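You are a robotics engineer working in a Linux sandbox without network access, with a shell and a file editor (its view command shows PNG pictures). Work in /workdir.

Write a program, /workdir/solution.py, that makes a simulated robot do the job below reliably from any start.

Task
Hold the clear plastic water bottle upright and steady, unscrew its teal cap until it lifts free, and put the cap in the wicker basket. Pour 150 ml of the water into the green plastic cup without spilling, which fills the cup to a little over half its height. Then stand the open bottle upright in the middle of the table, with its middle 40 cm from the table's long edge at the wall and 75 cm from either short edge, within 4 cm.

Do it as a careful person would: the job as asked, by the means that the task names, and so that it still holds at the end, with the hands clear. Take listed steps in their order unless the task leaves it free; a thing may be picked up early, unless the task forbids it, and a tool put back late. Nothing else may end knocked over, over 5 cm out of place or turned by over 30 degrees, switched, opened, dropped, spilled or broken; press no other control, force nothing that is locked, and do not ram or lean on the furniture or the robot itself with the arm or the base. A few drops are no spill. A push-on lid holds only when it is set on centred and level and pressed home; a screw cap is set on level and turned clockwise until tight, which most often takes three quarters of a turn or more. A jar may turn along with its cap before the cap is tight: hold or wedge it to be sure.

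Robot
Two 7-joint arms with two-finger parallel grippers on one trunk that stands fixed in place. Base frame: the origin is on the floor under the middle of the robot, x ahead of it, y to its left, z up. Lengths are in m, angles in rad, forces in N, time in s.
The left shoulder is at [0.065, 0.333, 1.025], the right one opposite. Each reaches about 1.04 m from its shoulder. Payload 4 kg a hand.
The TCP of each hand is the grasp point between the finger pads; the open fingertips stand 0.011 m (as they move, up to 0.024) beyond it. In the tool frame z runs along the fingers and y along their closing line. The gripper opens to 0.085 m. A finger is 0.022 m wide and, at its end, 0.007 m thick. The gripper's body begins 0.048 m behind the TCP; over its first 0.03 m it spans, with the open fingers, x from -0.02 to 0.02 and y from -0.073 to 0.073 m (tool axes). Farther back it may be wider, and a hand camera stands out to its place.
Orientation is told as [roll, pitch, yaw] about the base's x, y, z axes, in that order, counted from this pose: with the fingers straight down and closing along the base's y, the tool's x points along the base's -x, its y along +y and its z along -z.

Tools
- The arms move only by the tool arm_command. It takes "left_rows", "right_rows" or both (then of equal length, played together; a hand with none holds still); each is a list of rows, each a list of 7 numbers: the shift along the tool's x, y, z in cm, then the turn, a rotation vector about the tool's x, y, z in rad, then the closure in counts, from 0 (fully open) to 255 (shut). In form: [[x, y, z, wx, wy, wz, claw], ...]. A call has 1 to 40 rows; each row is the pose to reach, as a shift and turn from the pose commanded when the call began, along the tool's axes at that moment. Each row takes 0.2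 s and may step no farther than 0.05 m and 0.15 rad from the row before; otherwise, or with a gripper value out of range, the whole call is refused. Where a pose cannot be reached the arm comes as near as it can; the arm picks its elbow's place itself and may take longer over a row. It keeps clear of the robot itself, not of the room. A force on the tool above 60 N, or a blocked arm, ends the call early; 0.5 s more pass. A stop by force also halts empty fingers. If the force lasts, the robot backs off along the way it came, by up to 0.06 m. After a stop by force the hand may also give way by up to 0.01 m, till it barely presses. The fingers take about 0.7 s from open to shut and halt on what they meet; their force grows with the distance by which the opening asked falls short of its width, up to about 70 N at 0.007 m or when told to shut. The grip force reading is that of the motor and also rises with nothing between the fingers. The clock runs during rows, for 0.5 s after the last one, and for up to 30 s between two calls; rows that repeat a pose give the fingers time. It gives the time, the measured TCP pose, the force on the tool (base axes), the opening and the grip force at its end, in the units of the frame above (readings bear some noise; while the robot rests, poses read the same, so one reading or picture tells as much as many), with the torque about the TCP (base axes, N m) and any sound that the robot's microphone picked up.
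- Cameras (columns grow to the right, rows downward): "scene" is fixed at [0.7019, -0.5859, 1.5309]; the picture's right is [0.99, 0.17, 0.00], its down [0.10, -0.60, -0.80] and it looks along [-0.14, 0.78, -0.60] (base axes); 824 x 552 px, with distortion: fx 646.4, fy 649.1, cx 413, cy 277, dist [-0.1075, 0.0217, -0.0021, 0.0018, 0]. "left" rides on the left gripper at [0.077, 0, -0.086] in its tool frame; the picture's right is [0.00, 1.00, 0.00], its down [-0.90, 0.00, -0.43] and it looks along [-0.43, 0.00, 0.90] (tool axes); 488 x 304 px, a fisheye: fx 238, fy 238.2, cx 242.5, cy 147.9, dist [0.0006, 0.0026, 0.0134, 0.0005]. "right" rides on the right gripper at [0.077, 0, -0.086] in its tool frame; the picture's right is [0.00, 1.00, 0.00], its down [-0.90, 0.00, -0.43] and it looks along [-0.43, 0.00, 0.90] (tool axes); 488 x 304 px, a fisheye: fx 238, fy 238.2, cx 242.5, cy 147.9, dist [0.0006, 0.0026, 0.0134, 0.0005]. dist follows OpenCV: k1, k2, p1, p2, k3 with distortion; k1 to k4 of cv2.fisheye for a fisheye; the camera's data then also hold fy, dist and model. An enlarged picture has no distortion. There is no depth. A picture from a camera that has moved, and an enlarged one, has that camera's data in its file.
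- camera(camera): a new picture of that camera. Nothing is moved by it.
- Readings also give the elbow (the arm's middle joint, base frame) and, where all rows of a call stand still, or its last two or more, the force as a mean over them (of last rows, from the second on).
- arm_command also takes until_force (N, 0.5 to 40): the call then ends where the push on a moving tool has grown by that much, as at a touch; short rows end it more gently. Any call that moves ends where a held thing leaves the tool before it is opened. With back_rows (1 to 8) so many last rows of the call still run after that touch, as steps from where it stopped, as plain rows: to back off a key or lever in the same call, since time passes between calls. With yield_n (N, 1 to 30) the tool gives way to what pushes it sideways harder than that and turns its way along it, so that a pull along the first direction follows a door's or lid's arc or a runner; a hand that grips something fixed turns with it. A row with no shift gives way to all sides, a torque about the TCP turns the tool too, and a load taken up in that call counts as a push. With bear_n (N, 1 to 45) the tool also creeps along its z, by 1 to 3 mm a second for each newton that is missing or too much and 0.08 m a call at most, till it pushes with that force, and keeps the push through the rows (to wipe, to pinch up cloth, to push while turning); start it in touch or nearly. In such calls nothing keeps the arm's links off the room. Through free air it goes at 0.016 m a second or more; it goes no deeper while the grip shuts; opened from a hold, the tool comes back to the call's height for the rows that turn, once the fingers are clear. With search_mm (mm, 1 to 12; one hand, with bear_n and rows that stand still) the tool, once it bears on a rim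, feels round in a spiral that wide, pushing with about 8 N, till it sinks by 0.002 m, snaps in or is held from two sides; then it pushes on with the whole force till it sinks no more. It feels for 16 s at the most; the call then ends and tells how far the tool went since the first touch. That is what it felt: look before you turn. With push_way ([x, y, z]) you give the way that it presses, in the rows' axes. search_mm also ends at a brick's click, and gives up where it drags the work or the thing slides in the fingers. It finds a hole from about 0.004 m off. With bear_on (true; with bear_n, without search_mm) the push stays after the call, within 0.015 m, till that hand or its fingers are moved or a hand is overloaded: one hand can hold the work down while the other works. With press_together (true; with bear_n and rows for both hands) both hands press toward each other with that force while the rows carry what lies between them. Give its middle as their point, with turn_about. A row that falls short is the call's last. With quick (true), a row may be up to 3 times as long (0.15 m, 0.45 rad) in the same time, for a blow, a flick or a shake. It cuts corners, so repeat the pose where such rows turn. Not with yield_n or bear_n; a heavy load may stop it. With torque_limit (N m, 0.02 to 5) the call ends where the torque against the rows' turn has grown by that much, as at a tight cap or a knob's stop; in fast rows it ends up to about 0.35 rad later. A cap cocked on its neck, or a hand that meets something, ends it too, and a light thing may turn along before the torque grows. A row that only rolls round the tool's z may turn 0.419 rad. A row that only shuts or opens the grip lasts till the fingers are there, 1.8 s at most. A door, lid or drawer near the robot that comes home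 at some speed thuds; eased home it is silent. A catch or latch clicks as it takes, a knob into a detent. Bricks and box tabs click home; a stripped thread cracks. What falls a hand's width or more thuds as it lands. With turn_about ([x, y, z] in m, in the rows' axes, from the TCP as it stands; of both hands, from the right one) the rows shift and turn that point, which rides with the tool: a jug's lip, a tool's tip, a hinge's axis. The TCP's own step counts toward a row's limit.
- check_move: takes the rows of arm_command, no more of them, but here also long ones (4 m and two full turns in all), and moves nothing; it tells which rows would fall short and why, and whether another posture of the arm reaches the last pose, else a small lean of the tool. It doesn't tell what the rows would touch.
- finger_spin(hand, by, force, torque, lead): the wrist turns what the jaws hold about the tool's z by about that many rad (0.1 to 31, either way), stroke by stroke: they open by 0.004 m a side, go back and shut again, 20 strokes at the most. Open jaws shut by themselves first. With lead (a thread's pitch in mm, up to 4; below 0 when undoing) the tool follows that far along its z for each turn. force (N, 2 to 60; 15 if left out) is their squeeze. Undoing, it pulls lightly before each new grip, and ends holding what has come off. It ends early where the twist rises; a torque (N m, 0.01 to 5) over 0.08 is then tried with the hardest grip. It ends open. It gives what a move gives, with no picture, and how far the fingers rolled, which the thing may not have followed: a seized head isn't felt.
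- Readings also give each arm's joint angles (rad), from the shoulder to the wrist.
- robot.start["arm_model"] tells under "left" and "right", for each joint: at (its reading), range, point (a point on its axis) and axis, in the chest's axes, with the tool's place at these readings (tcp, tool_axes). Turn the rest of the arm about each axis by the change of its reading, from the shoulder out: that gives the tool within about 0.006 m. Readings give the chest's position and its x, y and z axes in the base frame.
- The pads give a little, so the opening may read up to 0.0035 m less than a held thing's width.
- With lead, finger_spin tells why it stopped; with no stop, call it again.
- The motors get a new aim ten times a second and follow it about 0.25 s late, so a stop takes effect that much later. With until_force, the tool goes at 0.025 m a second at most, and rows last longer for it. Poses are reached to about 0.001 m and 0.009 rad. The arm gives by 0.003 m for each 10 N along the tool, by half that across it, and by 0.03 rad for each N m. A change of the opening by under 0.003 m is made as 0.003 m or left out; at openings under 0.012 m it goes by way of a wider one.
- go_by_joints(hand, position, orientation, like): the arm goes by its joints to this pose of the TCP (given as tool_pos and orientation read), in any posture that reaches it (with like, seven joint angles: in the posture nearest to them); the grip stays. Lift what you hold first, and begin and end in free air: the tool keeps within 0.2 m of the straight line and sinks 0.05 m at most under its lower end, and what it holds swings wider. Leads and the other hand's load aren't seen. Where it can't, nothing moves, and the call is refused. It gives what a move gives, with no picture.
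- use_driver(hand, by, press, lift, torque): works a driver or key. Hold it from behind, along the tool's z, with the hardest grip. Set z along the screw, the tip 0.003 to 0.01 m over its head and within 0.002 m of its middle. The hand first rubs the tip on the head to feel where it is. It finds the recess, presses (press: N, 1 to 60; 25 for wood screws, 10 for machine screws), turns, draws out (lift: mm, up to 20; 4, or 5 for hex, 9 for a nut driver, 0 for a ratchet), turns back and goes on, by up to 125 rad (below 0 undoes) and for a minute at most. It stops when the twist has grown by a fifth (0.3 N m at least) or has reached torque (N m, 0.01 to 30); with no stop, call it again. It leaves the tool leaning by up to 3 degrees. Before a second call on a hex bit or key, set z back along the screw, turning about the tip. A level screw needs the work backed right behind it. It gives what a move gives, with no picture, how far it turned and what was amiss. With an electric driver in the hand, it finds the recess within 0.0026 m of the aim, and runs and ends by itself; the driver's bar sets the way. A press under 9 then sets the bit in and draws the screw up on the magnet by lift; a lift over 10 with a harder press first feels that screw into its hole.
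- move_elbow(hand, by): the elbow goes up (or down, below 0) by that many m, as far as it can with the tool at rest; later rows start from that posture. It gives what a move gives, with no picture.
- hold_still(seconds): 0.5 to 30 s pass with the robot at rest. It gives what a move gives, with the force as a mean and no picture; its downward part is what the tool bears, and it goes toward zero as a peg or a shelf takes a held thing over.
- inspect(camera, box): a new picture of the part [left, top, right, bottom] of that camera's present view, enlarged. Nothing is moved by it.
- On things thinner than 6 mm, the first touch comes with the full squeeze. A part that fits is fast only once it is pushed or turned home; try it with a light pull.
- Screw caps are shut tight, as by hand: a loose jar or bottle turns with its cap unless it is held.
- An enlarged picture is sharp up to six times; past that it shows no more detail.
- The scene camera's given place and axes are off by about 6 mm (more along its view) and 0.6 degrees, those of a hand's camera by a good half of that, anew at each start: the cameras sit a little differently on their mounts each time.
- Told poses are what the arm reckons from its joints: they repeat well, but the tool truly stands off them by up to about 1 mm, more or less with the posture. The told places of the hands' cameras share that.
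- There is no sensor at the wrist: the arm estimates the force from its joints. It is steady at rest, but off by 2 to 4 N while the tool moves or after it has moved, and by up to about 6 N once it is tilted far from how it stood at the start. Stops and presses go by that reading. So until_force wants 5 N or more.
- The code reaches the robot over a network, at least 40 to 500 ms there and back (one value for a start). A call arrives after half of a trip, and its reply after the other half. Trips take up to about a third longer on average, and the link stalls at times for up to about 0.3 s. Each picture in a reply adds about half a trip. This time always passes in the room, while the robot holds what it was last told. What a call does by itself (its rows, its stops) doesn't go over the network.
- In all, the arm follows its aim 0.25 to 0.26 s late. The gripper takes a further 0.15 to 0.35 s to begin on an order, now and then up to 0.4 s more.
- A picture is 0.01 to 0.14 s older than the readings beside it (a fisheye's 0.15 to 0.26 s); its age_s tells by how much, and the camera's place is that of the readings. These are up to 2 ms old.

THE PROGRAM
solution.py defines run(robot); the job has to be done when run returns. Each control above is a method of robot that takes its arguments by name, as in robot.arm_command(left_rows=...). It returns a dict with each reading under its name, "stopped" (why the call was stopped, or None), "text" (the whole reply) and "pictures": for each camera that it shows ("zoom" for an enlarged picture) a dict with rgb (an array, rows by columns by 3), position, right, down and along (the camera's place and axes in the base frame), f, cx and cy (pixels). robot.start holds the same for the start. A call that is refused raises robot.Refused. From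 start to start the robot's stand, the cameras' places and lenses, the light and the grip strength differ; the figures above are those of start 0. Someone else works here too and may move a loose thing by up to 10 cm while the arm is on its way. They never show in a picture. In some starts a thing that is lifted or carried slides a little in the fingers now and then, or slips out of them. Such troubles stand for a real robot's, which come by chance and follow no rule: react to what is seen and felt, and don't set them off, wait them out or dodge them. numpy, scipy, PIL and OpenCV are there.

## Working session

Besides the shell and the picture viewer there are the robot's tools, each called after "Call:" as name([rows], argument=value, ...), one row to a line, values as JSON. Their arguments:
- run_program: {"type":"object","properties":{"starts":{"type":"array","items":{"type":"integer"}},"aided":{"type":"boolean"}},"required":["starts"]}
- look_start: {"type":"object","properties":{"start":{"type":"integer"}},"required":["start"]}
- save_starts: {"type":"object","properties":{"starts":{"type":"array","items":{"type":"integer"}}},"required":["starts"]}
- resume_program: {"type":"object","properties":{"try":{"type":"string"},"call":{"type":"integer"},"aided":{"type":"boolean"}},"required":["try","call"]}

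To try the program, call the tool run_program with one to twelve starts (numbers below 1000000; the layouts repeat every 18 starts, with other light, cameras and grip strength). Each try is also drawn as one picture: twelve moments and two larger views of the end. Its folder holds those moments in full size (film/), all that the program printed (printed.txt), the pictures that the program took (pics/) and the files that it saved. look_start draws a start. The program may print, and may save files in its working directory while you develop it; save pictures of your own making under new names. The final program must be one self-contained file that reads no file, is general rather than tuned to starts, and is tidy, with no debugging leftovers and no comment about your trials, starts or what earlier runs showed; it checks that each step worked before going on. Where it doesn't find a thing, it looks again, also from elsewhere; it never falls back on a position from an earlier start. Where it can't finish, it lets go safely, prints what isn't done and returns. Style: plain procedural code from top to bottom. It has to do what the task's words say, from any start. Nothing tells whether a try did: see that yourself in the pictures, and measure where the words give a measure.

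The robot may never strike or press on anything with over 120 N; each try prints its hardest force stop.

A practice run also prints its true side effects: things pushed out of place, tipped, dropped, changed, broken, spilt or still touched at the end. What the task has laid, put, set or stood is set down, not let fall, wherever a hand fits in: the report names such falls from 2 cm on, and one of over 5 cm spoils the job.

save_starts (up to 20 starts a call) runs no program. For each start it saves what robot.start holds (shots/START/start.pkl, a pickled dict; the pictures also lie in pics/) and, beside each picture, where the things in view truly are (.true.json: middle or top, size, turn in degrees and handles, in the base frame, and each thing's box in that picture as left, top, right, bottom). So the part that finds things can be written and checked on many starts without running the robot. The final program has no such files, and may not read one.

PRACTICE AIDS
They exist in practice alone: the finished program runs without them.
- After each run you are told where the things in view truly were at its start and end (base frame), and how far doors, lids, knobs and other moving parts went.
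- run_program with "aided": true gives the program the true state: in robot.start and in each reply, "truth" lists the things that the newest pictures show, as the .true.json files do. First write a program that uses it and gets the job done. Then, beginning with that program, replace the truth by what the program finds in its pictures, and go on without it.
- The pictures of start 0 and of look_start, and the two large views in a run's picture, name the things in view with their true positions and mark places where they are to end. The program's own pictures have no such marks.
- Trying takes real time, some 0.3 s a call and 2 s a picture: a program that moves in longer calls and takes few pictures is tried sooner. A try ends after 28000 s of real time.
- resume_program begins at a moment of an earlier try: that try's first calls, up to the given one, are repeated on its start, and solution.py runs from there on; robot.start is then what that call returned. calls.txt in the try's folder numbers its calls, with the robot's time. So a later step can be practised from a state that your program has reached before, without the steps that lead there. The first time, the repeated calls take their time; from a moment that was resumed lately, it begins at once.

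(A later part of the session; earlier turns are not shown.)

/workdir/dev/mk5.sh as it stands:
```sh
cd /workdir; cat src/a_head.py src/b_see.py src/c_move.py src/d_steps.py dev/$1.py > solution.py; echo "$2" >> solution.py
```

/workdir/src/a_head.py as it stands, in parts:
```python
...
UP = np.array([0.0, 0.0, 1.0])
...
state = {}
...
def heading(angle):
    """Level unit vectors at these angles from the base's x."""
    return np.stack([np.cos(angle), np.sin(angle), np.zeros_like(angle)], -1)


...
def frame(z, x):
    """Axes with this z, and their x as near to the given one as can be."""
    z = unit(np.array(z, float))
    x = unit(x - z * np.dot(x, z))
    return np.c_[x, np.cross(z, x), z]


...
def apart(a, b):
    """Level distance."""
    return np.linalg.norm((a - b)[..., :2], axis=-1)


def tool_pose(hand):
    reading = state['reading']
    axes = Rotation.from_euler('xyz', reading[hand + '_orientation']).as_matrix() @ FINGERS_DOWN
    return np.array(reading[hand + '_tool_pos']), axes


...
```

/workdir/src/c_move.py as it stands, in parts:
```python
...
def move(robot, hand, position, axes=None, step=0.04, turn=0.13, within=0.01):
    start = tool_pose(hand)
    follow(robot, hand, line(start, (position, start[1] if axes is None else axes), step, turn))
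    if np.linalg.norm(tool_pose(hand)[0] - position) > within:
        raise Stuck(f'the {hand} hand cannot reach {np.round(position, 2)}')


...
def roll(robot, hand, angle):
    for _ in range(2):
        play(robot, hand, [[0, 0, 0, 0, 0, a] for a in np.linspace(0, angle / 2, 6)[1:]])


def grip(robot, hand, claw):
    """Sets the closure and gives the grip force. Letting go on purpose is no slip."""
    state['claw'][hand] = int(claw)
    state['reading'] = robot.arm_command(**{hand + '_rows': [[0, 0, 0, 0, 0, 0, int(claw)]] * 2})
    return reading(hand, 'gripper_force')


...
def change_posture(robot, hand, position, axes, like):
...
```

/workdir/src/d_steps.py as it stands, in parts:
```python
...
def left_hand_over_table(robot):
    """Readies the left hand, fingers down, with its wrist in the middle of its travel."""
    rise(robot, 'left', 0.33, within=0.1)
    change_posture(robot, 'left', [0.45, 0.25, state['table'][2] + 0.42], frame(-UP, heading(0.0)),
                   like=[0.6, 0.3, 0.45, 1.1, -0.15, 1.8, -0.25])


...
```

```bash
cd /workdir; cat > dev/x12.py <<'EOF'

def run(robot):
    T = {t['name']: t for t in robot.start['truth']}
    b = np.array(T['water bottle']['centre']); b[2] = 0.79
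    state.update(claw={'left': 0, 'right': 0}, mount={}, table=np.array([0.85, 0.1, 0.79]), reading=robot.start)
    along = heading(0.3); axes = frame(along, UP)
    move(robot, 'left', tool_pose('left')[0] + [0, 0.2, 0.05], within=0.2)
    change_posture(robot, 'right', [0.49, 0.0, 0.79 + 0.37], frame(heading(0.2), UP), like=[0.6, 0.4, -0.4, 2.4, -0.6, -1.4, 0.3])
    move(robot, 'right', b - 0.09 * along + 0.3 * UP, axes)
    move(robot, 'right', b - 0.09 * along + 0.1 * UP, axes)
    move(robot, 'right', b + 0.1 * UP, axes, step=0.015)
    def go(c):
        cs = c if isinstance(c, list) else [c, c]
        state['claw']['right'] = cs[-1]
        r = state['reading'] = robot.arm_command(right_rows=[[0, 0, 0, 0, 0, 0, k] for k in cs])
        return f"{r['right_gripper_width'] * 1000 - 60:.1f}/{r['right_gripper_force']:.0f}" + ('CRACK' if 'crack' in r['text'] else '') + ('S' if r['stopped'] else '')
    def bottle():
        return [x for x in state['reading']['truth'] if x['name'] == 'water bottle'][0]
    for seq, offs in PLAN:
        out = []
        for off in offs:
            t = bottle(); flat = (t['yaw'] + 105 - 5) % 30 + 5
            yaw = (flat + off - 2) % 30 + 2
            move(robot, 'right', np.r_[t['centre'][:2], 0.89] + SIDE * np.cross(UP, along), frame(heading(np.radians(yaw)), UP), step=0.015)
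            o = [go(c) for c in seq]
            out.append(f"{off}:" + '>'.join(o) + f"({bottle()['yaw'] - t['yaw']:+.0f})")
            if 'CRACK' in out[-1] or 'CRACK' in go(20):
                print(seq, ' '.join(out), 'END'); return
        print(seq, ' '.join(out))
EOF
sh dev/mk5.sh x12 "SIDE=0; PLAN=[([59,66,66],[0,0,0,0]),([60,67,67],[0,0,0,0]),([61,68,68],[0,0,0,0]),([62,69,69],[0,0,0,0]),([63,70,70],[0,0,0,0]),([64,70,70],[0,0,0,0]),([65,70,70],[0,0,0,0]),([66,71,71],[0,0,0,0])]"
```

```text
(no output)
```

Call:
run_program(starts=[12,18,2], aided=true)

```text
start 12: the program ran to its end; ended at 78 s after 44 calls; force stops 0; side effects: water bottle broken; picture: runs/045_start12/film.png
truly, at the start (base frame, m): water bottle middle [0.67, 0.07, 0.906], turned -90.0 degrees; plastic cup middle [0.67, -0.13, 0.84], turned -90.0 degrees; wooden table top [0.85, 0.1, 0.79], turned -90.0 degrees; bottle cap middle [0.67, 0.07, 1.018], turned -90.0 degrees; wicker basket middle [0.65, 0.35, 0.845], turned 0.0 degrees
truly, at the end (base frame, m): water bottle middle [0.676, 0.065, 0.906], turned -93.0 degrees; plastic cup middle [0.67, -0.13, 0.84], turned -90.0 degrees; wooden table top [0.85, 0.1, 0.79], turned -90.0 degrees; bottle cap middle [0.676, 0.065, 1.018], turned -93.0 degrees; wicker basket middle [0.65, 0.35, 0.845], turned 0.0 degrees; lotion bottle middle [1.109, 0.007, 0.884], turned -88.0 degrees; powder bottle middle [1.111, 0.126, 0.863], turned -87.0 degrees; bottle cap middle [1.111, 0.126, 0.94], turned -87.0 degrees; bottle cap middle [1.109, 0.007, 0.975], turned -88.0 degrees
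[59, 66, 66] 0:5.1/0>3.7/7>3.7/6(+0) 0:5.1/0>3.7/7>3.7/6(+0) 0:5.6/0>3.7/6>3.7/7(-1) 0:5.6/1>3.7/6>3.7/6(+0)
[60, 67, 67] 0:5.6/0>3.7/7>3.7/7(-1) 0:5.6/0>3.2/8>3.2/8(-1) 0:5.1/0>3.2/8>3.2/8(+0) 0:5.1/1>3.2/0CRACKS>3.2/0(+0) END

start 18: the program ran to its end; ended at 85 s after 54 calls; force stops 0; side effects: water bottle broken; picture: runs/045_start18/film.png
truly, at the start (base frame, m): water bottle middle [0.67, 0.12, 0.906], turned -90.0 degrees; plastic cup middle [0.67, -0.08, 0.84], turned -90.0 degrees; wooden table top [0.85, 0.15, 0.79], turned -90.0 degrees; bottle cap middle [0.67, 0.12, 1.018], turned -90.0 degrees
truly, at the end (base frame, m): water bottle middle [0.675, 0.116, 0.906], turned -95.0 degrees; plastic cup middle [0.67, -0.08, 0.84], turned -90.0 degrees; wooden table top [0.85, 0.15, 0.79], turned -90.0 degrees; bottle cap middle [0.675, 0.116, 1.018], turned -95.0 degrees; wicker basket middle [0.65, 0.4, 0.845], turned 0.0 degrees; lotion bottle middle [1.109, 0.057, 0.884], turned -88.0 degrees; powder bottle middle [1.111, 0.176, 0.863], turned -87.0 degrees; bottle cap middle [1.111, 0.176, 0.94], turned -87.0 degrees; bottle cap middle [1.109, 0.057, 0.975], turned -88.0 degrees
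[59, 66, 66] 0:5.3/0>3.2/7>3.2/7(-1) 0:5.3/0>3.6/7>3.2/7(+0) 0:5.3/1>2.8/11>2.8/11(-1) 0:5.7/0>3.6/6>3.6/6(+0)
[60, 67, 67] 0:5.7/1>3.6/6>3.6/7(-1) 0:5.7/0>3.6/6>3.6/6(+0) 0:5.7/0>3.2/9>3.2/9(-1) 0:5.3/1>4.4/7S>11.6/2S(+0)
[61, 68, 68] 0:4.7/1>2.8/11>2.8/12(+0) 0:4.7/2>4.7/12S>2.0/0CRACKS(-1) END

start 2: the program ran to its end; ended at 198 s after 165 calls; force stops 0; side effects: none; picture: runs/045_start2/film.png
truly, at the start (base frame, m): water bottle middle [0.67, 0.07, 0.906], turned -90.0 degrees; plastic cup middle [0.67, -0.13, 0.84], turned -90.0 degrees; wooden table top [0.85, 0.1, 0.79], turned -90.0 degrees; bottle cap middle [0.67, 0.07, 1.018], turned -90.0 degrees; wicker basket middle [0.65, 0.35, 0.845], turned 0.0 degrees
truly, at the end (base frame, m): water bottle middle [0.672, 0.072, 0.906], turned -87.0 degrees; plastic cup middle [0.67, -0.13, 0.84], turned -90.0 degrees; wooden table top [0.85, 0.1, 0.79], turned -90.0 degrees; bottle cap middle [0.672, 0.072, 1.018], turned -87.0 degrees; wicker basket middle [0.65, 0.35, 0.845], turned 0.0 degrees; lotion bottle middle [1.109, 0.007, 0.884], turned -88.0 degrees; powder bottle middle [1.111, 0.126, 0.863], turned -87.0 degrees; bottle cap middle [1.111, 0.126, 0.94], turned -87.0 degrees
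[59, 66, 66] 0:5.1/1>3.5/7>3.5/7(+1) 0:5.1/1>3.5/8>3.5/8(+1) 0:5.1/0>3.5/7>3.5/7(+0) 0:5.1/0>3.2/8>3.2/7(+0)
[60, 67, 67] 0:5.1/0>3.2/0S>3.2/0(+0) 0:5.1/0>2.3/0>2.3/0(+0) 0:5.1/0>2.3/0>2.3/0(+1) 0:5.1/0>2.3/0>2.3/0(+0)
[61, 68, 68] 0:5.1/0>2.3/0>2.3/0(+0) 0:5.1/0>2.3/0>2.3/0(+0) 0:5.1/0>2.3/0>2.3/0(+0) 0:5.1/0>2.3/0>2.3/0(+0)
[62, 69, 69] 0:4.5/0>1.1/0>1.1/0(+0) 0:4.5/0>1.7/0>1.7/1(+0) 0:4.5/0>1.7/0>1.7/0(+0) 0:4.5/0>1.7/0>1.7/0(+0)
[63, 70, 70] 0:4.5/0>1.7/0>1.7/0(+0) 0:4.5/0>1.7/0>1.7/0(+0) 0:4.5/0>1.7/0>1.7/0(+0) 0:4.5/0>1.7/0>1.7/0(+0)
[64, 70, 70] 0:3.5/0>3.5/0>3.5/0(+0) 0:3.5/0>3.5/0>3.5/0(+0) 0:3.5/0>3.5/0>3.5/0(+0) 0:3.5/0>3.5/0>3.5/0(+0)
[65, 70, 70] 0:3.5/0>3.5/0>3.5/0(+0) 0:3.5/0>3.5/0>3.5/0(+0) 0:3.5/0>3.5/0>3.5/0(+0) 0:3.5/0>3.5/0>3.5/0(+0)
[66, 71, 71] 0:3.5/0>0.8/2>0.8/2(+0) 0:2.9/0>2.9/0>2.9/0(+0) 0:2.9/0>2.9/0>2.9/0(+0) 0:2.9/0>2.9/0>2.9/0(+0)
```

```bash
cd /workdir; python3 - <<'EOF'
s=open('dev/x12.py').read()
s=s.replace("""        r = state['reading'] = robot.arm_command(right_rows=[[0, 0, 0, 0, 0, 0, k] for k in cs])""","""        w = 0.11 if isinstance(c, list) else 0
        r = state['reading'] = robot.arm_command(right_rows=[[w * ((i + 1) % 2), 0, 0, 0, 0, 0, k] for i, k in enumerate(cs)])""")
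open('dev/x12.py','w').write(s)
EOF
cat runs/042_start*/printed.txt | cut -c1-600; sh dev/mk5.sh x12 "SIDE=0; Z=[0]*4; PLAN=[([58,[73,63,63,63],63],Z),([58,[73,64,64,64],64],Z),([58,[78,64,64,64],64],Z),([58,[73,73,64,64],64],Z),([56,[73,73,64,64],64],Z),([50,[73,73,64,64],64],Z),([50,[73,73,67,67],67],Z)]"
```

```text
0:3.6/8(+1) 3:3.6/7(+2) -3:4.0/8(+1) 6:4.0/9(+1) -6:3.3/2S(+0) 9:2.9/0CRACKS(+1)
0:3.6/8(+2) 3:3.6/8(+2) -3:3.2/0CRACKS(+0)
0:3.6/8(+1) 3:3.6/8(+2) -3:3.6/9(+0) 6:4.0/10(+1) -6:4.0/11(+0) 9:4.0/12(+2) -9:3.6/16(+0) 12:2.8/0CRACKS(+1)
0:3.6/7(+1) 3:3.6/7(+1) -3:4.0/9(+1) 6:4.0/10(+1) -6:4.0/10(+1) 9:2.0/0CRACKS(+0)
0:3.7/8(+1) 3:3.7/6(+2) -3:4.0/8(+1) 6:4.0/9(+1) -6:3.7/14(+0) 9:4.5/10(+2) -9:4.5/12(+1) 12:4.5/13(+2) -12:4.5/13(+1) 15:4.5/13(+1) 15:4.8/13(+0) 15:4.5/13(+2) 6:4.0/9(+2) 9:4.5/11(+2) 12:4.5/13(+1) 0:3.7/8(+1)
0:3.6/8(+1) 3:3.6/7(+3) -3:3.9/9(+0) 6:3.9/9(+2) -6:3.9/13(+1) 9:4.4/11(+2) -9:4.4/12(+0) 12:4.4/12(+1) -12:4.4/13(+2) 15:4.8/13(+1) 15:4.4/13(+2) 15:4.4/13(+1) 6:3.9/9(+2) 9:3.9/13(+1) 12:3.9/15(+2) 0:2.7/9(+1)
```

Call:
run_program(starts=[12,18,2], aided=true)

```text
start 12: the program ran to its end; ended at 226 s after 139 calls; force stops 0; side effects: water bottle broken; picture: runs/046_start12/film.png
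truly, at the start (base frame, m): water bottle middle [0.67, 0.07, 0.906], turned -90.0 degrees; plastic cup middle [0.67, -0.13, 0.84], turned -90.0 degrees; wooden table top [0.85, 0.1, 0.79], turned -90.0 degrees; bottle cap middle [0.67, 0.07, 1.018], turned -90.0 degrees; wicker basket middle [0.65, 0.35, 0.845], turned 0.0 degrees
truly, at the end (base frame, m): water bottle middle [0.69, 0.053, 0.906], turned -110.0 degrees; plastic cup middle [0.67, -0.13, 0.84], turned -90.0 degrees; wooden table top [0.85, 0.1, 0.79], turned -90.0 degrees; bottle cap middle [0.69, 0.053, 1.018], turned -110.0 degrees; wicker basket middle [0.65, 0.35, 0.845], turned 0.0 degrees; lotion bottle middle [1.109, 0.007, 0.884], turned -88.0 degrees; powder bottle middle [1.111, 0.126, 0.863], turned -87.0 degrees; bottle cap middle [1.111, 0.126, 0.94], turned -87.0 degrees; bottle cap middle [1.109, 0.007, 0.975], turned -88.0 degrees; lotion bottle middle [1.085, 0.252, 0.877], turned -90.0 degrees; lotion bottle middle [1.106, -0.109, 0.884], turned -102.0 degrees; flip lid middle [1.085, 0.252, 0.969], turned to -0.0 degrees (shut 0.0, open 150.0)
truly, parts that move: flip lid turns from 0 (shut) to 150 (open) degrees: -0 at the start, -0 to -0 on the way, -0 at the end
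[58, [73, 63, 63, 63], 63] 0:6.4/0>2.9/10>2.9/10(-1) 0:5.9/0>4.5/3>4.5/3(+0) 0:6.4/0>5.1/0>5.1/0(-1) 0:6.4/0>2.9/10>2.9/10(-1)
[58, [73, 64, 64, 64], 64] 0:5.9/0>2.9/11>2.9/11(-1) 0:5.6/1>4.0/5>4.0/5(-1) 0:5.9/1>2.9/10>2.9/11(-1) 0:5.6/1>4.5/3>4.5/3(-1)
[58, [78, 64, 64, 64], 64] 0:6.4/0>4.5/6>4.0/3(-1) 0:5.9/0>3.2/7>3.2/8(-1) 0:6.4/0>5.9/2>4.5/4(-1) 0:6.4/0>4.8/0>3.7/5(+0)
[58, [73, 73, 64, 64], 64] 0:5.6/0>4.0/6>4.0/4(-1) 0:5.9/0>2.9/11>2.9/12(-1) 0:5.6/1>2.9/11>2.9/11(-1) 0:5.6/0>4.0/5>4.0/5(+0)
[56, [73, 73, 64, 64], 64] 0:6.7/0>2.9/11>2.9/11(-1) 0:6.4/0>2.4/12>2.4/11(-1) 0:6.4/0>2.4/12>2.4/12(-1) 0:6.4/0>2.9/9>2.9/10(-1)
[50, [73, 73, 64, 64], 64] 0:8.9/0>2.9/11>2.9/11(+0) 0:8.3/0>2.4/12>2.4/12(-1) 0:8.3/0>2.9/10>2.9/9(+0) 0:8.9/0>2.9/12>2.9/12(-1)
[50, [73, 73, 67, 67], 67] 0:8.3/0>2.9/13>2.4/12(-1) 0:8.3/0>2.4/13>2.4/12(+0) 0:8.3/0>2.9/0CRACK>2.9/0(-1) END

start 18: the program ran to its end; ended at 217 s after 145 calls; force stops 0; side effects: none; picture: runs/046_start18/film.png
truly, at the start (base frame, m): water bottle middle [0.67, 0.12, 0.906], turned -90.0 degrees; plastic cup middle [0.67, -0.08, 0.84], turned -90.0 degrees; wooden table top [0.85, 0.15, 0.79], turned -90.0 degrees; bottle cap middle [0.67, 0.12, 1.018], turned -90.0 degrees
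truly, at the end (base frame, m): water bottle middle [0.68, 0.11, 0.906], turned -103.0 degrees; plastic cup middle [0.67, -0.08, 0.84], turned -90.0 degrees; wooden table top [0.85, 0.15, 0.79], turned -90.0 degrees; bottle cap middle [0.68, 0.11, 1.018], turned -103.0 degrees; wicker basket middle [0.65, 0.4, 0.845], turned 0.0 degrees; lotion bottle middle [1.109, 0.057, 0.884], turned -88.0 degrees; powder bottle middle [1.111, 0.176, 0.863], turned -87.0 degrees; bottle cap middle [1.111, 0.176, 0.94], turned -87.0 degrees; bottle cap middle [1.109, 0.057, 0.975], turned -88.0 degrees; lotion bottle middle [1.085, 0.302, 0.877], turned -90.0 degrees
[58, [73, 63, 63, 63], 63] 0:6.4/0>2.8/10>2.8/10(+0) 0:5.7/1>5.3/0>5.3/0(-1) 0:6.4/1>2.8/10>2.8/10(+0) 0:5.7/0>5.3/0>5.3/0(+0)
[58, [73, 64, 64, 64], 64] 0:6.4/0>2.8/10>2.8/10(+0) 0:5.7/0>2.4/12>2.4/12(-1) 0:6.4/0>2.8/10>2.8/10(+0) 0:5.7/1>2.4/13>2.4/12(-1)
[58, [78, 64, 64, 64], 64] 0:6.4/0>5.3/1>4.0/4(-1) 0:6.0/0>3.6/0>3.6/0(+0) 0:5.7/0>3.6/0>3.6/0(-1) 0:5.7/0>3.6/0>3.6/0(+0)
[58, [73, 73, 64, 64], 64] 0:5.7/0>4.4/0>4.4/0(-1) 0:6.4/0>4.0/0>4.0/0(-1) 0:6.0/0>4.7/0>4.7/0(+0) 0:5.7/0>4.4/0>4.4/0(-1)
[56, [73, 73, 64, 64], 64] 0:6.4/0>4.7/0>4.7/0(+0) 0:6.8/0>4.4/0>4.4/0(-1) 0:6.4/0>4.7/0>4.7/0(-1) 0:6.8/0>4.4/0>4.4/0(+0)
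[50, [73, 73, 64, 64], 64] 0:8.4/0>4.7/0>4.7/0(-1) 0:8.8/0>3.6/0>3.6/0(+0) 0:8.4/0>4.4/0>4.4/0(+0) 0:8.4/0>4.7/0>4.7/0(+0)
[50, [73, 73, 67, 67], 67] 0:8.8/0>2.4/1>2.8/0(-1) 0:8.8/0>1.6/5>1.6/5(+0) 0:8.4/0>2.0/3>2.0/4(-1) 0:8.8/0>1.6/4>1.6/5(+0)

start 2: the program ran to its end; ended at 189 s after 145 calls; force stops 0; side effects: none; picture: runs/046_start2/film.png
truly, at the start (base frame, m): water bottle middle [0.67, 0.07, 0.906], turned -90.0 degrees; plastic cup middle [0.67, -0.13, 0.84], turned -90.0 degrees; wooden table top [0.85, 0.1, 0.79], turned -90.0 degrees; bottle cap middle [0.67, 0.07, 1.018], turned -90.0 degrees; wicker basket middle [0.65, 0.35, 0.845], turned 0.0 degrees
truly, at the end (base frame, m): water bottle middle [0.677, 0.079, 0.906], turned -83.0 degrees; plastic cup middle [0.67, -0.13, 0.84], turned -90.0 degrees; wooden table top [0.85, 0.1, 0.79], turned -90.0 degrees; bottle cap middle [0.677, 0.079, 1.018], turned -83.0 degrees; wicker basket middle [0.65, 0.35, 0.845], turned 0.0 degrees; powder bottle middle [1.111, 0.126, 0.863], turned -87.0 degrees; lotion bottle middle [1.109, 0.007, 0.884], turned -88.0 degrees; bottle cap middle [1.111, 0.126, 0.94], turned -87.0 degrees; lotion bottle middle [1.085, 0.252, 0.877], turned -90.0 degrees; nail brush middle [0.95, 0.42, 0.807], turned -20.0 degrees; bottle cap middle [1.109, 0.007, 0.975], turned -88.0 degrees
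truly, parts that move: flip lid turns from 0 (shut) to 150 (open) degrees: -0 at the start, -0 to -0 on the way, -0 at the end
[58, [73, 63, 63, 63], 63] 0:6.3/0>2.9/11>2.9/11(+0) 0:5.7/1>5.1/0>5.1/0(+1) 0:6.3/0>2.9/10>2.9/10(+0) 0:5.7/0>5.1/0>5.1/0(+0)
[58, [73, 64, 64, 64], 64] 0:6.3/1>2.9/11>2.9/11(+1) 0:5.7/0>3.5/5>3.9/5(+0) 0:5.7/0>2.3/12>2.3/12(+0) 0:6.3/0>2.9/10>2.9/10(+0)
[58, [78, 64, 64, 64], 64] 0:5.7/0>4.5/4>4.5/4(+1) 0:6.3/0>3.2/8>3.2/8(+0) 0:6.0/0>2.9/9>2.9/9(+0) 0:6.0/0>2.9/9>2.9/9(+0)
[58, [73, 73, 64, 64], 64] 0:5.7/0>2.3/12>2.3/12(+0) 0:6.3/0>2.9/10>2.9/11(+0) 0:5.7/0>2.3/13>2.3/12(+1) 0:6.3/0>2.9/10>2.9/11(+0)
[56, [73, 73, 64, 64], 64] 0:6.7/0>3.9/0>3.9/0(+0) 0:6.0/0>4.5/0>4.5/0(+0) 0:6.3/0>3.9/0>3.9/0(+1) 0:6.0/0>4.5/0>4.5/0(+0)
[50, [73, 73, 64, 64], 64] 0:8.5/0>3.9/0>3.9/0(+1) 0:9.1/0>4.5/0>4.5/0(+0) 0:8.5/0>3.9/0>3.9/0(+0) 0:7.9/0>4.5/0>4.5/0(+0)
[50, [73, 73, 67, 67], 67] 0:8.5/0>3.2/0>3.2/0(+0) 0:8.5/0>1.7/2>1.7/2(+0) 0:8.5/0>1.1/4>1.1/4(+0) 0:7.9/0>1.7/3>1.7/3(+1)
```

```bash
cd /workdir; cat > dev/x13.py <<'EOF'

def run(robot):
    T = {t['name']: t for t in robot.start['truth']}
    b = np.array(T['water bottle']['centre']); b[2] = 0.79
    state.update(claw={'left': 0, 'right': 0}, mount={}, table=np.array([0.85, 0.1, 0.79]), reading=robot.start)
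    along = heading(0.28); axes = frame(along, UP)
    left_hand_over_table(robot)
    move(robot, 'left', tool_pose('left')[0] + [0, 0.1, 0.05], within=0.2)
    change_posture(robot, 'right', [0.49, 0.0, 0.79 + 0.37], frame(heading(0.2), UP), like=[0.6, 0.4, -0.4, 2.4, -0.6, -1.4, 0.3])
    move(robot, 'right', b - 0.09 * along + 0.3 * UP, axes)
    move(robot, 'right', b - 0.09 * along + 0.1 * UP, axes)
    move(robot, 'right', b + 0.1 * UP, axes, step=0.015)
    def bottle():
        return [x for x in state['reading']['truth'] if x['name'] == 'water bottle'][0]
    def st():
        r = state['reading']
        return f"w={r['right_gripper_width'] * 1000 - 60:.1f}/{r['right_gripper_force']:.0f} Fz={r.get('left_mean force', r['left_ft_force'])[2]:.0f} Mz={r['left_moment'][2]:.2f} z={r['left_tool_pos'][2]:.4f} yaw={bottle()['yaw']}" + (' CRACK' if 'crack' in r['text'] else '') + (' S:' + r['stopped'][:50] if r['stopped'] else '')
    def cmd(rows, **k):
        state['reading'] = robot.arm_command(left_rows=[[*r, state['claw']['left']] for r in rows], **k)
    move(robot, 'left', b + 0.3 * UP, within=0.03)
    roll(robot, 'left', 1.5)
    for c, ease, press, way in PLAN:
        t = bottle(); flat = (t['yaw'] + 106 - 2) % 30 + 2
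        foot = np.r_[t['centre'][:2], 0.79]
        move(robot, 'right', foot + 0.1 * UP, frame(heading(np.radians(flat)), UP), step=0.015)
        if c:
            grip(robot, 'right', c); s = st(); grip(robot, 'right', ease)
            print('grip', c, s, '| eased', st())
        t = bottle(); foot = np.r_[t['centre'][:2], 0.79]
        a = frame(-UP, tool_pose('left')[1][:, 0])
        grip(robot, 'left', 100)
        move(robot, 'left', foot + 0.266 * UP, a, step=0.02)
        move(robot, 'left', foot + 0.246 * UP, a, step=0.005)
        grip(robot, 'left', 255); print('  cap', st())
        if press:
            cmd([[0] * 6] * 8, bear_n=press); print('  press', press, st())
        for i in range(4):
            cmd([[0, 0, 0, 0, 0, way * x] for x in (0.03, 0.06, 0.09, 0.12)], **({'bear_n': press} if press else {})); print('   turn', st())
            if abs(state['reading']['left_moment'][2]) > 1.3: break
        grip(robot, 'left', 100); print('  open', st())
        move(robot, 'left', foot + 0.266 * UP, a, step=0.02, within=0.03)
        grip(robot, 'right', 0)
EOF
sh dev/mk5.sh x13 "PLAN=[(0,0,25,1),(67,64,0,1),(67,64,15,1),(67,64,25,1),(67,64,25,-1)]"
```

```text
(no output)
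```

Call:
run_program(starts=[12,15], aided=true)

```text
start 12: the program crashed; ended at 32 s after 7 calls; force stops 0; side effects: none; picture: runs/047_start12/film.png
truly, at the start (base frame, m): water bottle middle [0.67, 0.07, 0.906], turned -90.0 degrees; plastic cup middle [0.67, -0.13, 0.84], turned -90.0 degrees; wooden table top [0.85, 0.1, 0.79], turned -90.0 degrees; bottle cap middle [0.67, 0.07, 1.018], turned -90.0 degrees; wicker basket middle [0.65, 0.35, 0.845], turned 0.0 degrees
truly, at the end (base frame, m): water bottle middle [0.67, 0.07, 0.906], turned -90.0 degrees; plastic cup middle [0.67, -0.13, 0.84], turned -90.0 degrees; wooden table top [0.85, 0.1, 0.79], turned -90.0 degrees; bottle cap middle [0.67, 0.07, 1.018], turned -90.0 degrees; wicker basket middle [0.65, 0.35, 0.845], turned 0.0 degrees; lotion bottle middle [1.109, 0.007, 0.884], turned -88.0 degrees; powder bottle middle [1.111, 0.126, 0.863], turned -87.0 degrees; bottle cap middle [1.111, 0.126, 0.94], turned -87.0 degrees
Traceback (most recent call last):
  File "solution.py", line 873, in run
    move(robot, 'left', b + 0.3 * UP, within=0.03)
    ~~~~^^^^^^^^^^^^^^^^^^^^^^^^^^^^^^^^^^^^^^^^^^
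  File "solution.py", line 356, in move
    raise Stuck(f'the {hand} hand cannot reach {np.round(position, 2)}')
<run_path>.Stuck: the left hand cannot reach [0.67 0.07 1.09]

start 15: the program ran to its end; ended at 150 s after 81 calls; force stops 0; side effects: water bottle broken; picture: runs/047_start15/film.png
truly, at the start (base frame, m): water bottle middle [0.62, 0.07, 0.906], turned -90.0 degrees; plastic cup middle [0.62, -0.13, 0.84], turned -90.0 degrees; wooden table top [0.8, 0.1, 0.79], turned -90.0 degrees; bottle cap middle [0.62, 0.07, 1.018], turned -90.0 degrees; wicker basket middle [0.6, 0.35, 0.845], turned 0.0 degrees
truly, at the end (base frame, m): water bottle middle [0.617, 0.066, 0.906], turned -167.0 degrees; plastic cup middle [0.62, -0.13, 0.84], turned -90.0 degrees; wooden table top [0.8, 0.1, 0.79], turned -90.0 degrees; bottle cap middle [0.617, 0.066, 1.018], turned -167.0 degrees; wicker basket middle [0.6, 0.35, 0.845], turned 0.0 degrees; lotion bottle middle [1.059, 0.007, 0.884], turned -88.0 degrees
  cap w=25.2/0 Fz=3 Mz=-0.10 z=1.0369 yaw=-90.0
  press 25 w=25.2/0 Fz=21 Mz=-0.17 z=1.0369 yaw=-90.0
   turn w=25.2/0 Fz=23 Mz=0.18 z=1.0367 yaw=-96.0
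   turn w=25.2/0 Fz=25 Mz=-0.05 z=1.0369 yaw=-103.0
   turn w=25.2/0 Fz=24 Mz=0.19 z=1.0366 yaw=-109.0
   turn w=25.2/0 Fz=27 Mz=0.18 z=1.0366 yaw=-116.0
  open w=25.2/0 Fz=2 Mz=-0.15 z=1.0362 yaw=-116.0
grip 67 w=3.6/7 Fz=2 Mz=0.04 z=1.0372 yaw=-116.0 | eased w=3.6/8 Fz=2 Mz=0.04 z=1.0371 yaw=-116.0
  cap w=3.6/8 Fz=2 Mz=-0.04 z=1.0374 yaw=-116.0
   turn w=4.0/10 Fz=2 Mz=0.42 z=1.0374 yaw=-121.0
   turn w=4.4/13 Fz=5 Mz=0.49 z=1.0374 yaw=-128.0
   turn w=4.4/12 Fz=4 Mz=0.40 z=1.0374 yaw=-135.0
   turn w=3.6/9 Fz=3 Mz=0.15 z=1.0374 yaw=-143.0
  open w=3.6/9 Fz=1 Mz=-0.14 z=1.0362 yaw=-142.0
grip 67 w=3.6/7 Fz=0 Mz=-0.09 z=1.0565 yaw=-143.0 | eased w=3.6/8 Fz=0 Mz=-0.09 z=1.0565 yaw=-143.0
  cap w=3.6/8 Fz=1 Mz=-0.17 z=1.0356 yaw=-142.0
  press 15 w=3.6/8 Fz=13 Mz=-0.18 z=1.0356 yaw=-142.0
   turn w=4.0/10 Fz=14 Mz=0.47 z=1.0355 yaw=-147.0
   turn w=4.4/13 Fz=13 Mz=0.59 z=1.0355 yaw=-154.0
   turn w=4.4/12 Fz=16 Mz=0.50 z=1.0355 yaw=-161.0
   turn w=3.6/9 Fz=15 Mz=0.35 z=1.0355 yaw=-168.0
  open w=3.6/9 Fz=1 Mz=-0.04 z=1.0356 yaw=-168.0
grip 67 w=2.4/0 Fz=-1 Mz=-0.30 z=1.0462 yaw=-168.0 CRACK S:stopped in row 2 (right hand): the held thing left | eased w=2.4/0 Fz=-1 Mz=-0.30 z=1.0462 yaw=-168.0
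  cap w=2.4/0 Fz=1 Mz=-0.16 z=1.0356 yaw=-167.0
  press 25 w=2.4/0 Fz=20 Mz=-0.20 z=1.0356 yaw=-168.0
   turn w=2.8/2 Fz=25 Mz=0.23 z=1.0355 yaw=-174.0
   turn w=2.8/3 Fz=26 Mz=0.17 z=1.0355 yaw=180.0
   turn w=2.8/2 Fz=25 Mz=0.24 z=1.0355 yaw=173.0
   turn w=2.4/1 Fz=26 Mz=0.14 z=1.0354 yaw=166.0
  open w=2.4/0 Fz=1 Mz=-0.17 z=1.0356 yaw=166.0
grip 67 w=3.2/0 Fz=-2 Mz=-0.23 z=1.0376 yaw=166.0 | eased w=3.2/0 Fz=-2 Mz=-0.23 z=1.0377 yaw=166.0
  cap w=3.2/0 Fz=2 Mz=-0.27 z=1.0363 yaw=166.0
  press 25 w=3.2/0 Fz=21 Mz=-0.24 z=1.0363 yaw=166.0
   turn w=3.2/0 Fz=26 Mz=-0.51 z=1.0365 yaw=171.0
   turn w=3.6/0 Fz=22 Mz=-0.29 z=1.0363 yaw=178.0
   turn w=3.2/0 Fz=25 Mz=-0.34 z=1.0362 yaw=-175.0
   turn w=3.2/1 Fz=28 Mz=-0.41 z=1.0362 yaw=-168.0
  open w=3.2/0 Fz=3 Mz=-0.17 z=1.0364 yaw=-167.0
```

```bash
cd /workdir; ls runs/047_start15; sed -n 40,62p runs/047_start15/calls.txt | cut -c1-260
```

```text
calls.txt
film
film.png
pics
printed.txt
solution.py
40 81.6 s arm_command
41 82.5 s arm_command
42 84.6 s arm_command
43 86.9 s arm_command
44 89.2 s arm_command
45 90.7 s arm_command
46 92.2 s arm_command
47 93.7 s arm_command
48 95.2 s arm_command
49 97.2 s arm_command
50 99.1 s arm_command
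51 100.6 s arm_command
52 101.5 s arm_command
53 103.7 s arm_command
54 104.8 s arm_command
55 106.0 s arm_command
56 106.9 s arm_command
57 108.8 s arm_command
58 110.5 s arm_command
59 112.8 s arm_command
60 114.3 s arm_command
61 115.9 s arm_command
62 117.4 s arm_command
```

```bash
cd /workdir; cat > dev/x14.py <<'EOF'

def run(robot):
    T = {t['name']: t for t in robot.start['truth']}
    b = np.array(T['water bottle']['centre']); b[2] = 0.79
    state.update(claw={'left': 0, 'right': 0}, mount={}, table=np.array([0.85, 0.1, 0.79]), reading=robot.start)
    along = heading(0.28); axes = frame(along, UP)
    move(robot, 'left', tool_pose('left')[0] + [0, 0.2, 0.05], within=0.2)
    change_posture(robot, 'right', [0.49, 0.0, 0.79 + 0.37], frame(heading(0.2), UP), like=[0.6, 0.4, -0.4, 2.4, -0.6, -1.4, 0.3])
    move(robot, 'right', b - 0.09 * along + 0.3 * UP, axes)
    move(robot, 'right', b - 0.09 * along + 0.1 * UP, axes)
    move(robot, 'right', b + 0.1 * UP, axes, step=0.015)
    def go(c):
        cs = c if isinstance(c, list) else [c, c]
        state['claw']['right'] = cs[-1]
        w = 0.11 if isinstance(c, list) else 0
        r = state['reading'] = robot.arm_command(right_rows=[[w * ((i + 1) % 2), 0, 0, 0, 0, 0, k] for i, k in enumerate(cs)])
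        return r['right_gripper_width'] * 1000 - 60, r['right_gripper_force'], ('CRACK' if 'crack' in r['text'] else '') + ('S' if r['stopped'] else '')
    def bottle():
        return [x for x in state['reading']['truth'] if x['name'] == 'water bottle'][0]
    res = {i: [] for i in range(len(PLAN))}
    def report():
        for i, v in res.items():
            if v:
                a = np.array(v); print(PLAN[i], len(v), 'w %.1f..%.1f F %.0f/%.1f/%.0f' % (a[:, 0].min(), a[:, 0].max(), a[:, 1].min(), a[:, 1].mean(), a[:, 1].max()))
    for n in range(N):
        for i, seq in enumerate(PLAN):
            t = bottle(); flat = (t['yaw'] + 106 - 2) % 30 + 2
            p, a = tool_pose('right')
            if apart(np.array(t['centre']), p) > 0.0015 or abs(np.degrees(np.arctan2(a[1, 2], a[0, 2])) - flat) > 1.2:
                move(robot, 'right', np.r_[t['centre'][:2], 0.89], frame(heading(np.radians(flat)), UP), step=0.015)
            o = [go(c) for c in seq]
            o2 = go(OPEN)
            if any(x[2] for x in o) or 'CRACK' in o2[2] or not 2.5 < o[-1][1] < 15:
                print('ANOMALY', n, seq, [f'{x[0]:.1f}/{x[1]:.0f}{x[2]}' for x in o], o2[2], t['centre'], t['yaw'], bottle()['centre'], bottle()['yaw'])
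                if any('CRACK' in x[2] for x in o + [o2]) or go(66)[1] < 2:
                    return report()
                go(OPEN)
            else:
                res[i].append(o[-1][:2])
    report()
EOF
sh dev/mk5.sh x14 "N=16; OPEN=0; PLAN=[[66],[67],[68],[[67]*6]]"
```

```text
(no output)
```

Call:
run_program(starts=[15,12,18,2,1,3,4,6,9,13], aided=true)

```text
start 15: the program ran to its end; ended at 33 s after 13 calls; force stops 0; side effects: water bottle broken; picture: runs/048_start15/film.png
truly, at the start (base frame, m): water bottle middle [0.62, 0.07, 0.906], turned -90.0 degrees; plastic cup middle [0.62, -0.13, 0.84], turned -90.0 degrees; wooden table top [0.8, 0.1, 0.79], turned -90.0 degrees; bottle cap middle [0.62, 0.07, 1.018], turned -90.0 degrees; wicker basket middle [0.6, 0.35, 0.845], turned 0.0 degrees
truly, at the end (base frame, m): water bottle middle [0.621, 0.071, 0.906], turned -89.0 degrees; plastic cup middle [0.62, -0.13, 0.84], turned -90.0 degrees; wooden table top [0.8, 0.1, 0.79], turned -90.0 degrees; bottle cap middle [0.621, 0.071, 1.018], turned -89.0 degrees; wicker basket middle [0.6, 0.35, 0.845], turned 0.0 degrees; lotion bottle middle [1.059, 0.007, 0.884], turned -88.0 degrees; powder bottle middle [1.061, 0.126, 0.863], turned -87.0 degrees; bottle cap middle [1.061, 0.126, 0.94], turned -87.0 degrees
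ANOMALY 0 [[67, 67, 67, 67, 67, 67]] ['2.4/0CRACKS']  [0.621, 0.07, 0.906] -89.0 [0.621, 0.071, 0.906] -89.0
[66] 1 w 4.0..4.0 F 4/4.2/4
[67] 1 w 4.0..4.0 F 5/4.9/5
[68] 1 w 3.6..3.6 F 6/6.2/6

start 12: the program ran to its end; ended at 28 s after 9 calls; force stops 0; side effects: water bottle broken; picture: runs/048_start12/film.png
truly, at the start (base frame, m): water bottle middle [0.67, 0.07, 0.906], turned -90.0 degrees; plastic cup middle [0.67, -0.13, 0.84], turned -90.0 degrees; wooden table top [0.85, 0.1, 0.79], turned -90.0 degrees; bottle cap middle [0.67, 0.07, 1.018], turned -90.0 degrees; wicker basket middle [0.65, 0.35, 0.845], turned 0.0 degrees
truly, at the end (base frame, m): water bottle middle [0.672, 0.069, 0.906], turned -90.0 degrees; plastic cup middle [0.67, -0.13, 0.84], turned -90.0 degrees; wooden table top [0.85, 0.1, 0.79], turned -90.0 degrees; bottle cap middle [0.672, 0.069, 1.018], turned -90.0 degrees; wicker basket middle [0.65, 0.35, 0.845], turned 0.0 degrees; lotion bottle middle [1.109, 0.007, 0.884], turned -88.0 degrees; powder bottle middle [1.111, 0.126, 0.863], turned -87.0 degrees; bottle cap middle [1.111, 0.126, 0.94], turned -87.0 degrees
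ANOMALY 0 [67] ['2.9/0CRACKS']  [0.671, 0.069, 0.906] -90.0 [0.672, 0.069, 0.906] -90.0
[66] 1 w 3.2..3.2 F 10/9.7/10

start 18: the program ran to its end; ended at 36 s after 14 calls; force stops 0; side effects: none; picture: runs/048_start18/film.png
truly, at the start (base frame, m): water bottle middle [0.67, 0.12, 0.906], turned -90.0 degrees; plastic cup middle [0.67, -0.08, 0.84], turned -90.0 degrees; wooden table top [0.85, 0.15, 0.79], turned -90.0 degrees; bottle cap middle [0.67, 0.12, 1.018], turned -90.0 degrees
truly, at the end (base frame, m): water bottle middle [0.672, 0.12, 0.906], turned -89.0 degrees; plastic cup middle [0.67, -0.08, 0.84], turned -90.0 degrees; wooden table top [0.85, 0.15, 0.79], turned -90.0 degrees; bottle cap middle [0.672, 0.12, 1.018], turned -89.0 degrees; wicker basket middle [0.65, 0.4, 0.845], turned 0.0 degrees; lotion bottle middle [1.109, 0.057, 0.884], turned -88.0 degrees; powder bottle middle [1.111, 0.176, 0.863], turned -87.0 degrees; bottle cap middle [1.111, 0.176, 0.94], turned -87.0 degrees
ANOMALY 0 [[67, 67, 67, 67, 67, 67]] ['2.4/0S']  [0.671, 0.12, 0.906] -90.0 [0.672, 0.12, 0.906] -89.0
[66] 1 w 3.2..3.2 F 10/10.1/10
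[67] 1 w 2.8..2.8 F 10/9.5/10
[68] 1 w 3.2..3.2 F 7/6.9/7

start 2: the program ran to its end; ended at 68 s after 39 calls; force stops 0; side effects: none; picture: runs/048_start2/film.png
truly, at the start (base frame, m): water bottle middle [0.67, 0.07, 0.906], turned -90.0 degrees; plastic cup middle [0.67, -0.13, 0.84], turned -90.0 degrees; wooden table top [0.85, 0.1, 0.79], turned -90.0 degrees; bottle cap middle [0.67, 0.07, 1.018], turned -90.0 degrees; wicker basket middle [0.65, 0.35, 0.845], turned 0.0 degrees
truly, at the end (base frame, m): water bottle middle [0.672, 0.071, 0.906], turned -88.0 degrees; plastic cup middle [0.67, -0.13, 0.84], turned -90.0 degrees; wooden table top [0.85, 0.1, 0.79], turned -90.0 degrees; bottle cap middle [0.672, 0.071, 1.018], turned -88.0 degrees; wicker basket middle [0.65, 0.35, 0.845], turned 0.0 degrees; lotion bottle middle [1.109, 0.007, 0.884], turned -88.0 degrees; powder bottle middle [1.111, 0.126, 0.863], turned -87.0 degrees; bottle cap middle [1.111, 0.126, 0.94], turned -87.0 degrees
ANOMALY 3 [[67, 67, 67, 67, 67, 67]] ['2.9/0S']  [0.672, 0.071, 0.906] -88.0 [0.672, 0.071, 0.906] -88.0
[66] 4 w 2.9..3.2 F 8/8.8/10
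[67] 4 w 2.9..2.9 F 10/11.1/12
[68] 4 w 3.2..3.2 F 7/7.0/7
[[67, 67, 67, 67, 67, 67]] 3 w 2.9..2.9 F 9/9.7/11

start 1: the program ran to its end; ended at 48 s after 24 calls; force stops 0; side effects: none; picture: runs/048_start1/film.png
truly, at the start (base frame, m): water bottle middle [0.62, 0.07, 0.906], turned -90.0 degrees; plastic cup middle [0.62, -0.13, 0.84], turned -90.0 degrees; wooden table top [0.8, 0.1, 0.79], turned -90.0 degrees; bottle cap middle [0.62, 0.07, 1.018], turned -90.0 degrees; wicker basket middle [0.6, 0.35, 0.845], turned 0.0 degrees
truly, at the end (base frame, m): water bottle middle [0.622, 0.07, 0.906], turned -89.0 degrees; plastic cup middle [0.62, -0.13, 0.84], turned -90.0 degrees; wooden table top [0.8, 0.1, 0.79], turned -90.0 degrees; bottle cap middle [0.622, 0.07, 1.018], turned -89.0 degrees; wicker basket middle [0.6, 0.35, 0.845], turned 0.0 degrees; lotion bottle middle [1.059, 0.007, 0.884], turned -88.0 degrees; powder bottle middle [1.061, 0.126, 0.863], turned -87.0 degrees; bottle cap middle [1.061, 0.126, 0.94], turned -87.0 degrees
ANOMALY 1 [[67, 67, 67, 67, 67, 67]] ['3.3/0S']  [0.621, 0.07, 0.906] -89.0 [0.622, 0.07, 0.906] -89.0
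[66] 2 w 4.0..4.0 F 4/5.0/6
[67] 2 w 4.0..4.0 F 4/4.8/5
[68] 2 w 3.6..3.6 F 6/6.3/6
[[67, 67, 67, 67, 67, 67]] 1 w 3.3..3.3 F 10/9.7/10

start 3: the program ran to its end; ended at 40 s after 17 calls; force stops 0; side effects: water bottle broken; picture: runs/048_start3/film.png
truly, at the start (base frame, m): water bottle middle [0.67, 0.12, 0.906], turned -90.0 degrees; plastic cup middle [0.67, -0.08, 0.84], turned -90.0 degrees; wooden table top [0.85, 0.15, 0.79], turned -90.0 degrees; bottle cap middle [0.67, 0.12, 1.018], turned -90.0 degrees
truly, at the end (base frame, m): water bottle middle [0.671, 0.12, 0.906], turned -89.0 degrees; plastic cup middle [0.67, -0.08, 0.84], turned -90.0 degrees; wooden table top [0.85, 0.15, 0.79], turned -90.0 degrees; bottle cap middle [0.671, 0.12, 1.018], turned -89.0 degrees; wicker basket middle [0.65, 0.4, 0.845], turned 0.0 degrees; lotion bottle middle [1.109, 0.057, 0.884], turned -88.0 degrees; powder bottle middle [1.111, 0.176, 0.863], turned -87.0 degrees; bottle cap middle [1.111, 0.176, 0.94], turned -87.0 degrees
ANOMALY 1 [67] ['3.2/0CRACKS']  [0.671, 0.12, 0.906] -89.0 [0.671, 0.12, 0.906] -89.0
[66] 2 w 3.2..4.0 F 4/6.2/8
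[67] 1 w 3.2..3.2 F 8/8.1/8
[68] 1 w 3.2..3.2 F 7/7.2/7
[[67, 67, 67, 67, 67, 67]] 1 w 3.2..3.2 F 8/8.2/8

start 4: the program ran to its end; ended at 24 s after 9 calls; force stops 0; side effects: water bottle broken; picture: runs/048_start4/film.png
truly, at the start (base frame, m): water bottle middle [0.62, 0.07, 0.906], turned -90.0 degrees; plastic cup middle [0.62, -0.13, 0.84], turned -90.0 degrees; wooden table top [0.8, 0.1, 0.79], turned -90.0 degrees; bottle cap middle [0.62, 0.07, 1.018], turned -90.0 degrees; wicker basket middle [0.6, 0.35, 0.845], turned 0.0 degrees
truly, at the end (base frame, m): water bottle middle [0.621, 0.07, 0.906], turned -90.0 degrees; plastic cup middle [0.62, -0.13, 0.84], turned -90.0 degrees; wooden table top [0.8, 0.1, 0.79], turned -90.0 degrees; bottle cap middle [0.621, 0.07, 1.018], turned -90.0 degrees; wicker basket middle [0.6, 0.35, 0.845], turned 0.0 degrees; lotion bottle middle [1.059, 0.007, 0.884], turned -88.0 degrees; powder bottle middle [1.061, 0.126, 0.863], turned -87.0 degrees; bottle cap middle [1.061, 0.126, 0.94], turned -87.0 degrees
ANOMALY 0 [67] ['2.3/0CRACKS']  [0.62, 0.069, 0.906] -91.0 [0.621, 0.07, 0.906] -90.0
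[66] 1 w 4.0..4.0 F 5/5.0/5

start 6: the program ran to its end; ended at 25 s after 9 calls; force stops 0; side effects: water bottle broken; picture: runs/048_start6/film.png
truly, at the start (base frame, m): water bottle middle [0.67, 0.12, 0.906], turned -90.0 degrees; plastic cup middle [0.67, -0.08, 0.84], turned -90.0 degrees; wooden table top [0.85, 0.15, 0.79], turned -90.0 degrees; bottle cap middle [0.67, 0.12, 1.018], turned -90.0 degrees
truly, at the end (base frame, m): water bottle middle [0.672, 0.119, 0.906], turned -90.0 degrees; plastic cup middle [0.67, -0.08, 0.84], turned -90.0 degrees; wooden table top [0.85, 0.15, 0.79], turned -90.0 degrees; bottle cap middle [0.672, 0.119, 1.018], turned -90.0 degrees; wicker basket middle [0.65, 0.4, 0.845], turned 0.0 degrees; lotion bottle middle [1.109, 0.057, 0.884], turned -88.0 degrees; powder bottle middle [1.111, 0.176, 0.863], turned -87.0 degrees; bottle cap middle [1.111, 0.176, 0.94], turned -87.0 degrees
ANOMALY 0 [67] ['5.6/0CRACK']  [0.67, 0.119, 0.906] -90.0 [0.672, 0.119, 0.906] -90.0
[66] 1 w 4.0..4.0 F 5/5.0/5

start 9: the program ran to its end; ended at 123 s after 66 calls; force stops 0; side effects: none; picture: runs/048_start9/film.png
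truly, at the start (base frame, m): water bottle middle [0.62, 0.07, 0.906], turned -90.0 degrees; plastic cup middle [0.62, -0.13, 0.84], turned -90.0 degrees; wooden table top [0.8, 0.1, 0.79], turned -90.0 degrees; bottle cap middle [0.62, 0.07, 1.018], turned -90.0 degrees; wicker basket middle [0.6, 0.35, 0.845], turned 0.0 degrees
truly, at the end (base frame, m): water bottle middle [0.625, 0.074, 0.906], turned -85.0 degrees; plastic cup middle [0.62, -0.13, 0.84], turned -90.0 degrees; wooden table top [0.8, 0.1, 0.79], turned -90.0 degrees; bottle cap middle [0.625, 0.074, 1.018], turned -85.0 degrees; wicker basket middle [0.6, 0.35, 0.845], turned 0.0 degrees; lotion bottle middle [1.059, 0.007, 0.884], turned -88.0 degrees; powder bottle middle [1.061, 0.126, 0.863], turned -87.0 degrees; bottle cap middle [1.061, 0.126, 0.94], turned -87.0 degrees; lotion bottle middle [1.035, 0.252, 0.877], turned -90.0 degrees; bottle cap middle [1.059, 0.007, 0.975], turned -88.0 degrees
ANOMALY 6 [[67, 67, 67, 67, 67, 67]] ['3.2/0S']  [0.624, 0.074, 0.906] -85.0 [0.625, 0.074, 0.906] -85.0
[66] 7 w 3.9..3.9 F 4/4.4/5
[67] 7 w 3.2..3.9 F 4/5.8/8
[68] 7 w 3.2..3.6 F 6/6.9/9
[[67, 67, 67, 67, 67, 67]] 6 w 3.2..3.9 F 5/7.3/8

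start 13: the program ran to its end; ended at 41 s after 18 calls; force stops 0; side effects: water bottle broken; picture: runs/048_start13/film.png
truly, at the start (base frame, m): water bottle middle [0.62, 0.07, 0.906], turned -90.0 degrees; plastic cup middle [0.62, -0.13, 0.84], turned -90.0 degrees; wooden table top [0.8, 0.1, 0.79], turned -90.0 degrees; bottle cap middle [0.62, 0.07, 1.018], turned -90.0 degrees
truly, at the end (base frame, m): water bottle middle [0.622, 0.071, 0.906], turned -88.0 degrees; plastic cup middle [0.62, -0.13, 0.84], turned -90.0 degrees; wooden table top [0.8, 0.1, 0.79], turned -90.0 degrees; bottle cap middle [0.622, 0.071, 1.018], turned -88.0 degrees; wicker basket middle [0.6, 0.35, 0.845], turned 0.0 degrees; lotion bottle middle [1.059, 0.007, 0.884], turned -88.0 degrees; powder bottle middle [1.061, 0.126, 0.863], turned -87.0 degrees; bottle cap middle [1.061, 0.126, 0.94], turned -87.0 degrees
ANOMALY 1 [67] ['2.8/0CRACKS']  [0.621, 0.071, 0.906] -88.0 [0.622, 0.071, 0.906] -88.0
[66] 2 w 3.2..4.0 F 5/6.7/8
[67] 1 w 3.2..3.2 F 9/8.6/9
[68] 1 w 2.8..2.8 F 10/9.6/10
[[67, 67, 67, 67, 67, 67]] 1 w 3.2..3.2 F 8/8.4/8
```

```bash
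cd /workdir; cat > dev/x15.py <<'EOF'

def run(robot):
    def go(c, n=2):
        r = robot.arm_command(right_rows=[[0, 0, 0, 0, 0, 0, c]] * n)
        t = state.get('t', 0); state['t'] = r['time_s']
        return f"{r['right_gripper_width'] * 1000 - 85.2 + c / 3:+.1f}/{r['right_gripper_force']:.0f}[{r['time_s'] - t:.1f}]"
    for c in CS:
        out = []
        for i in range(N):
            go(0); out.append(go(c))
        print(c, ' '.join(out))
EOF
sh dev/mk5.sh x15 "N=5; CS=range(60,80)"
```

```text
(no output)
```

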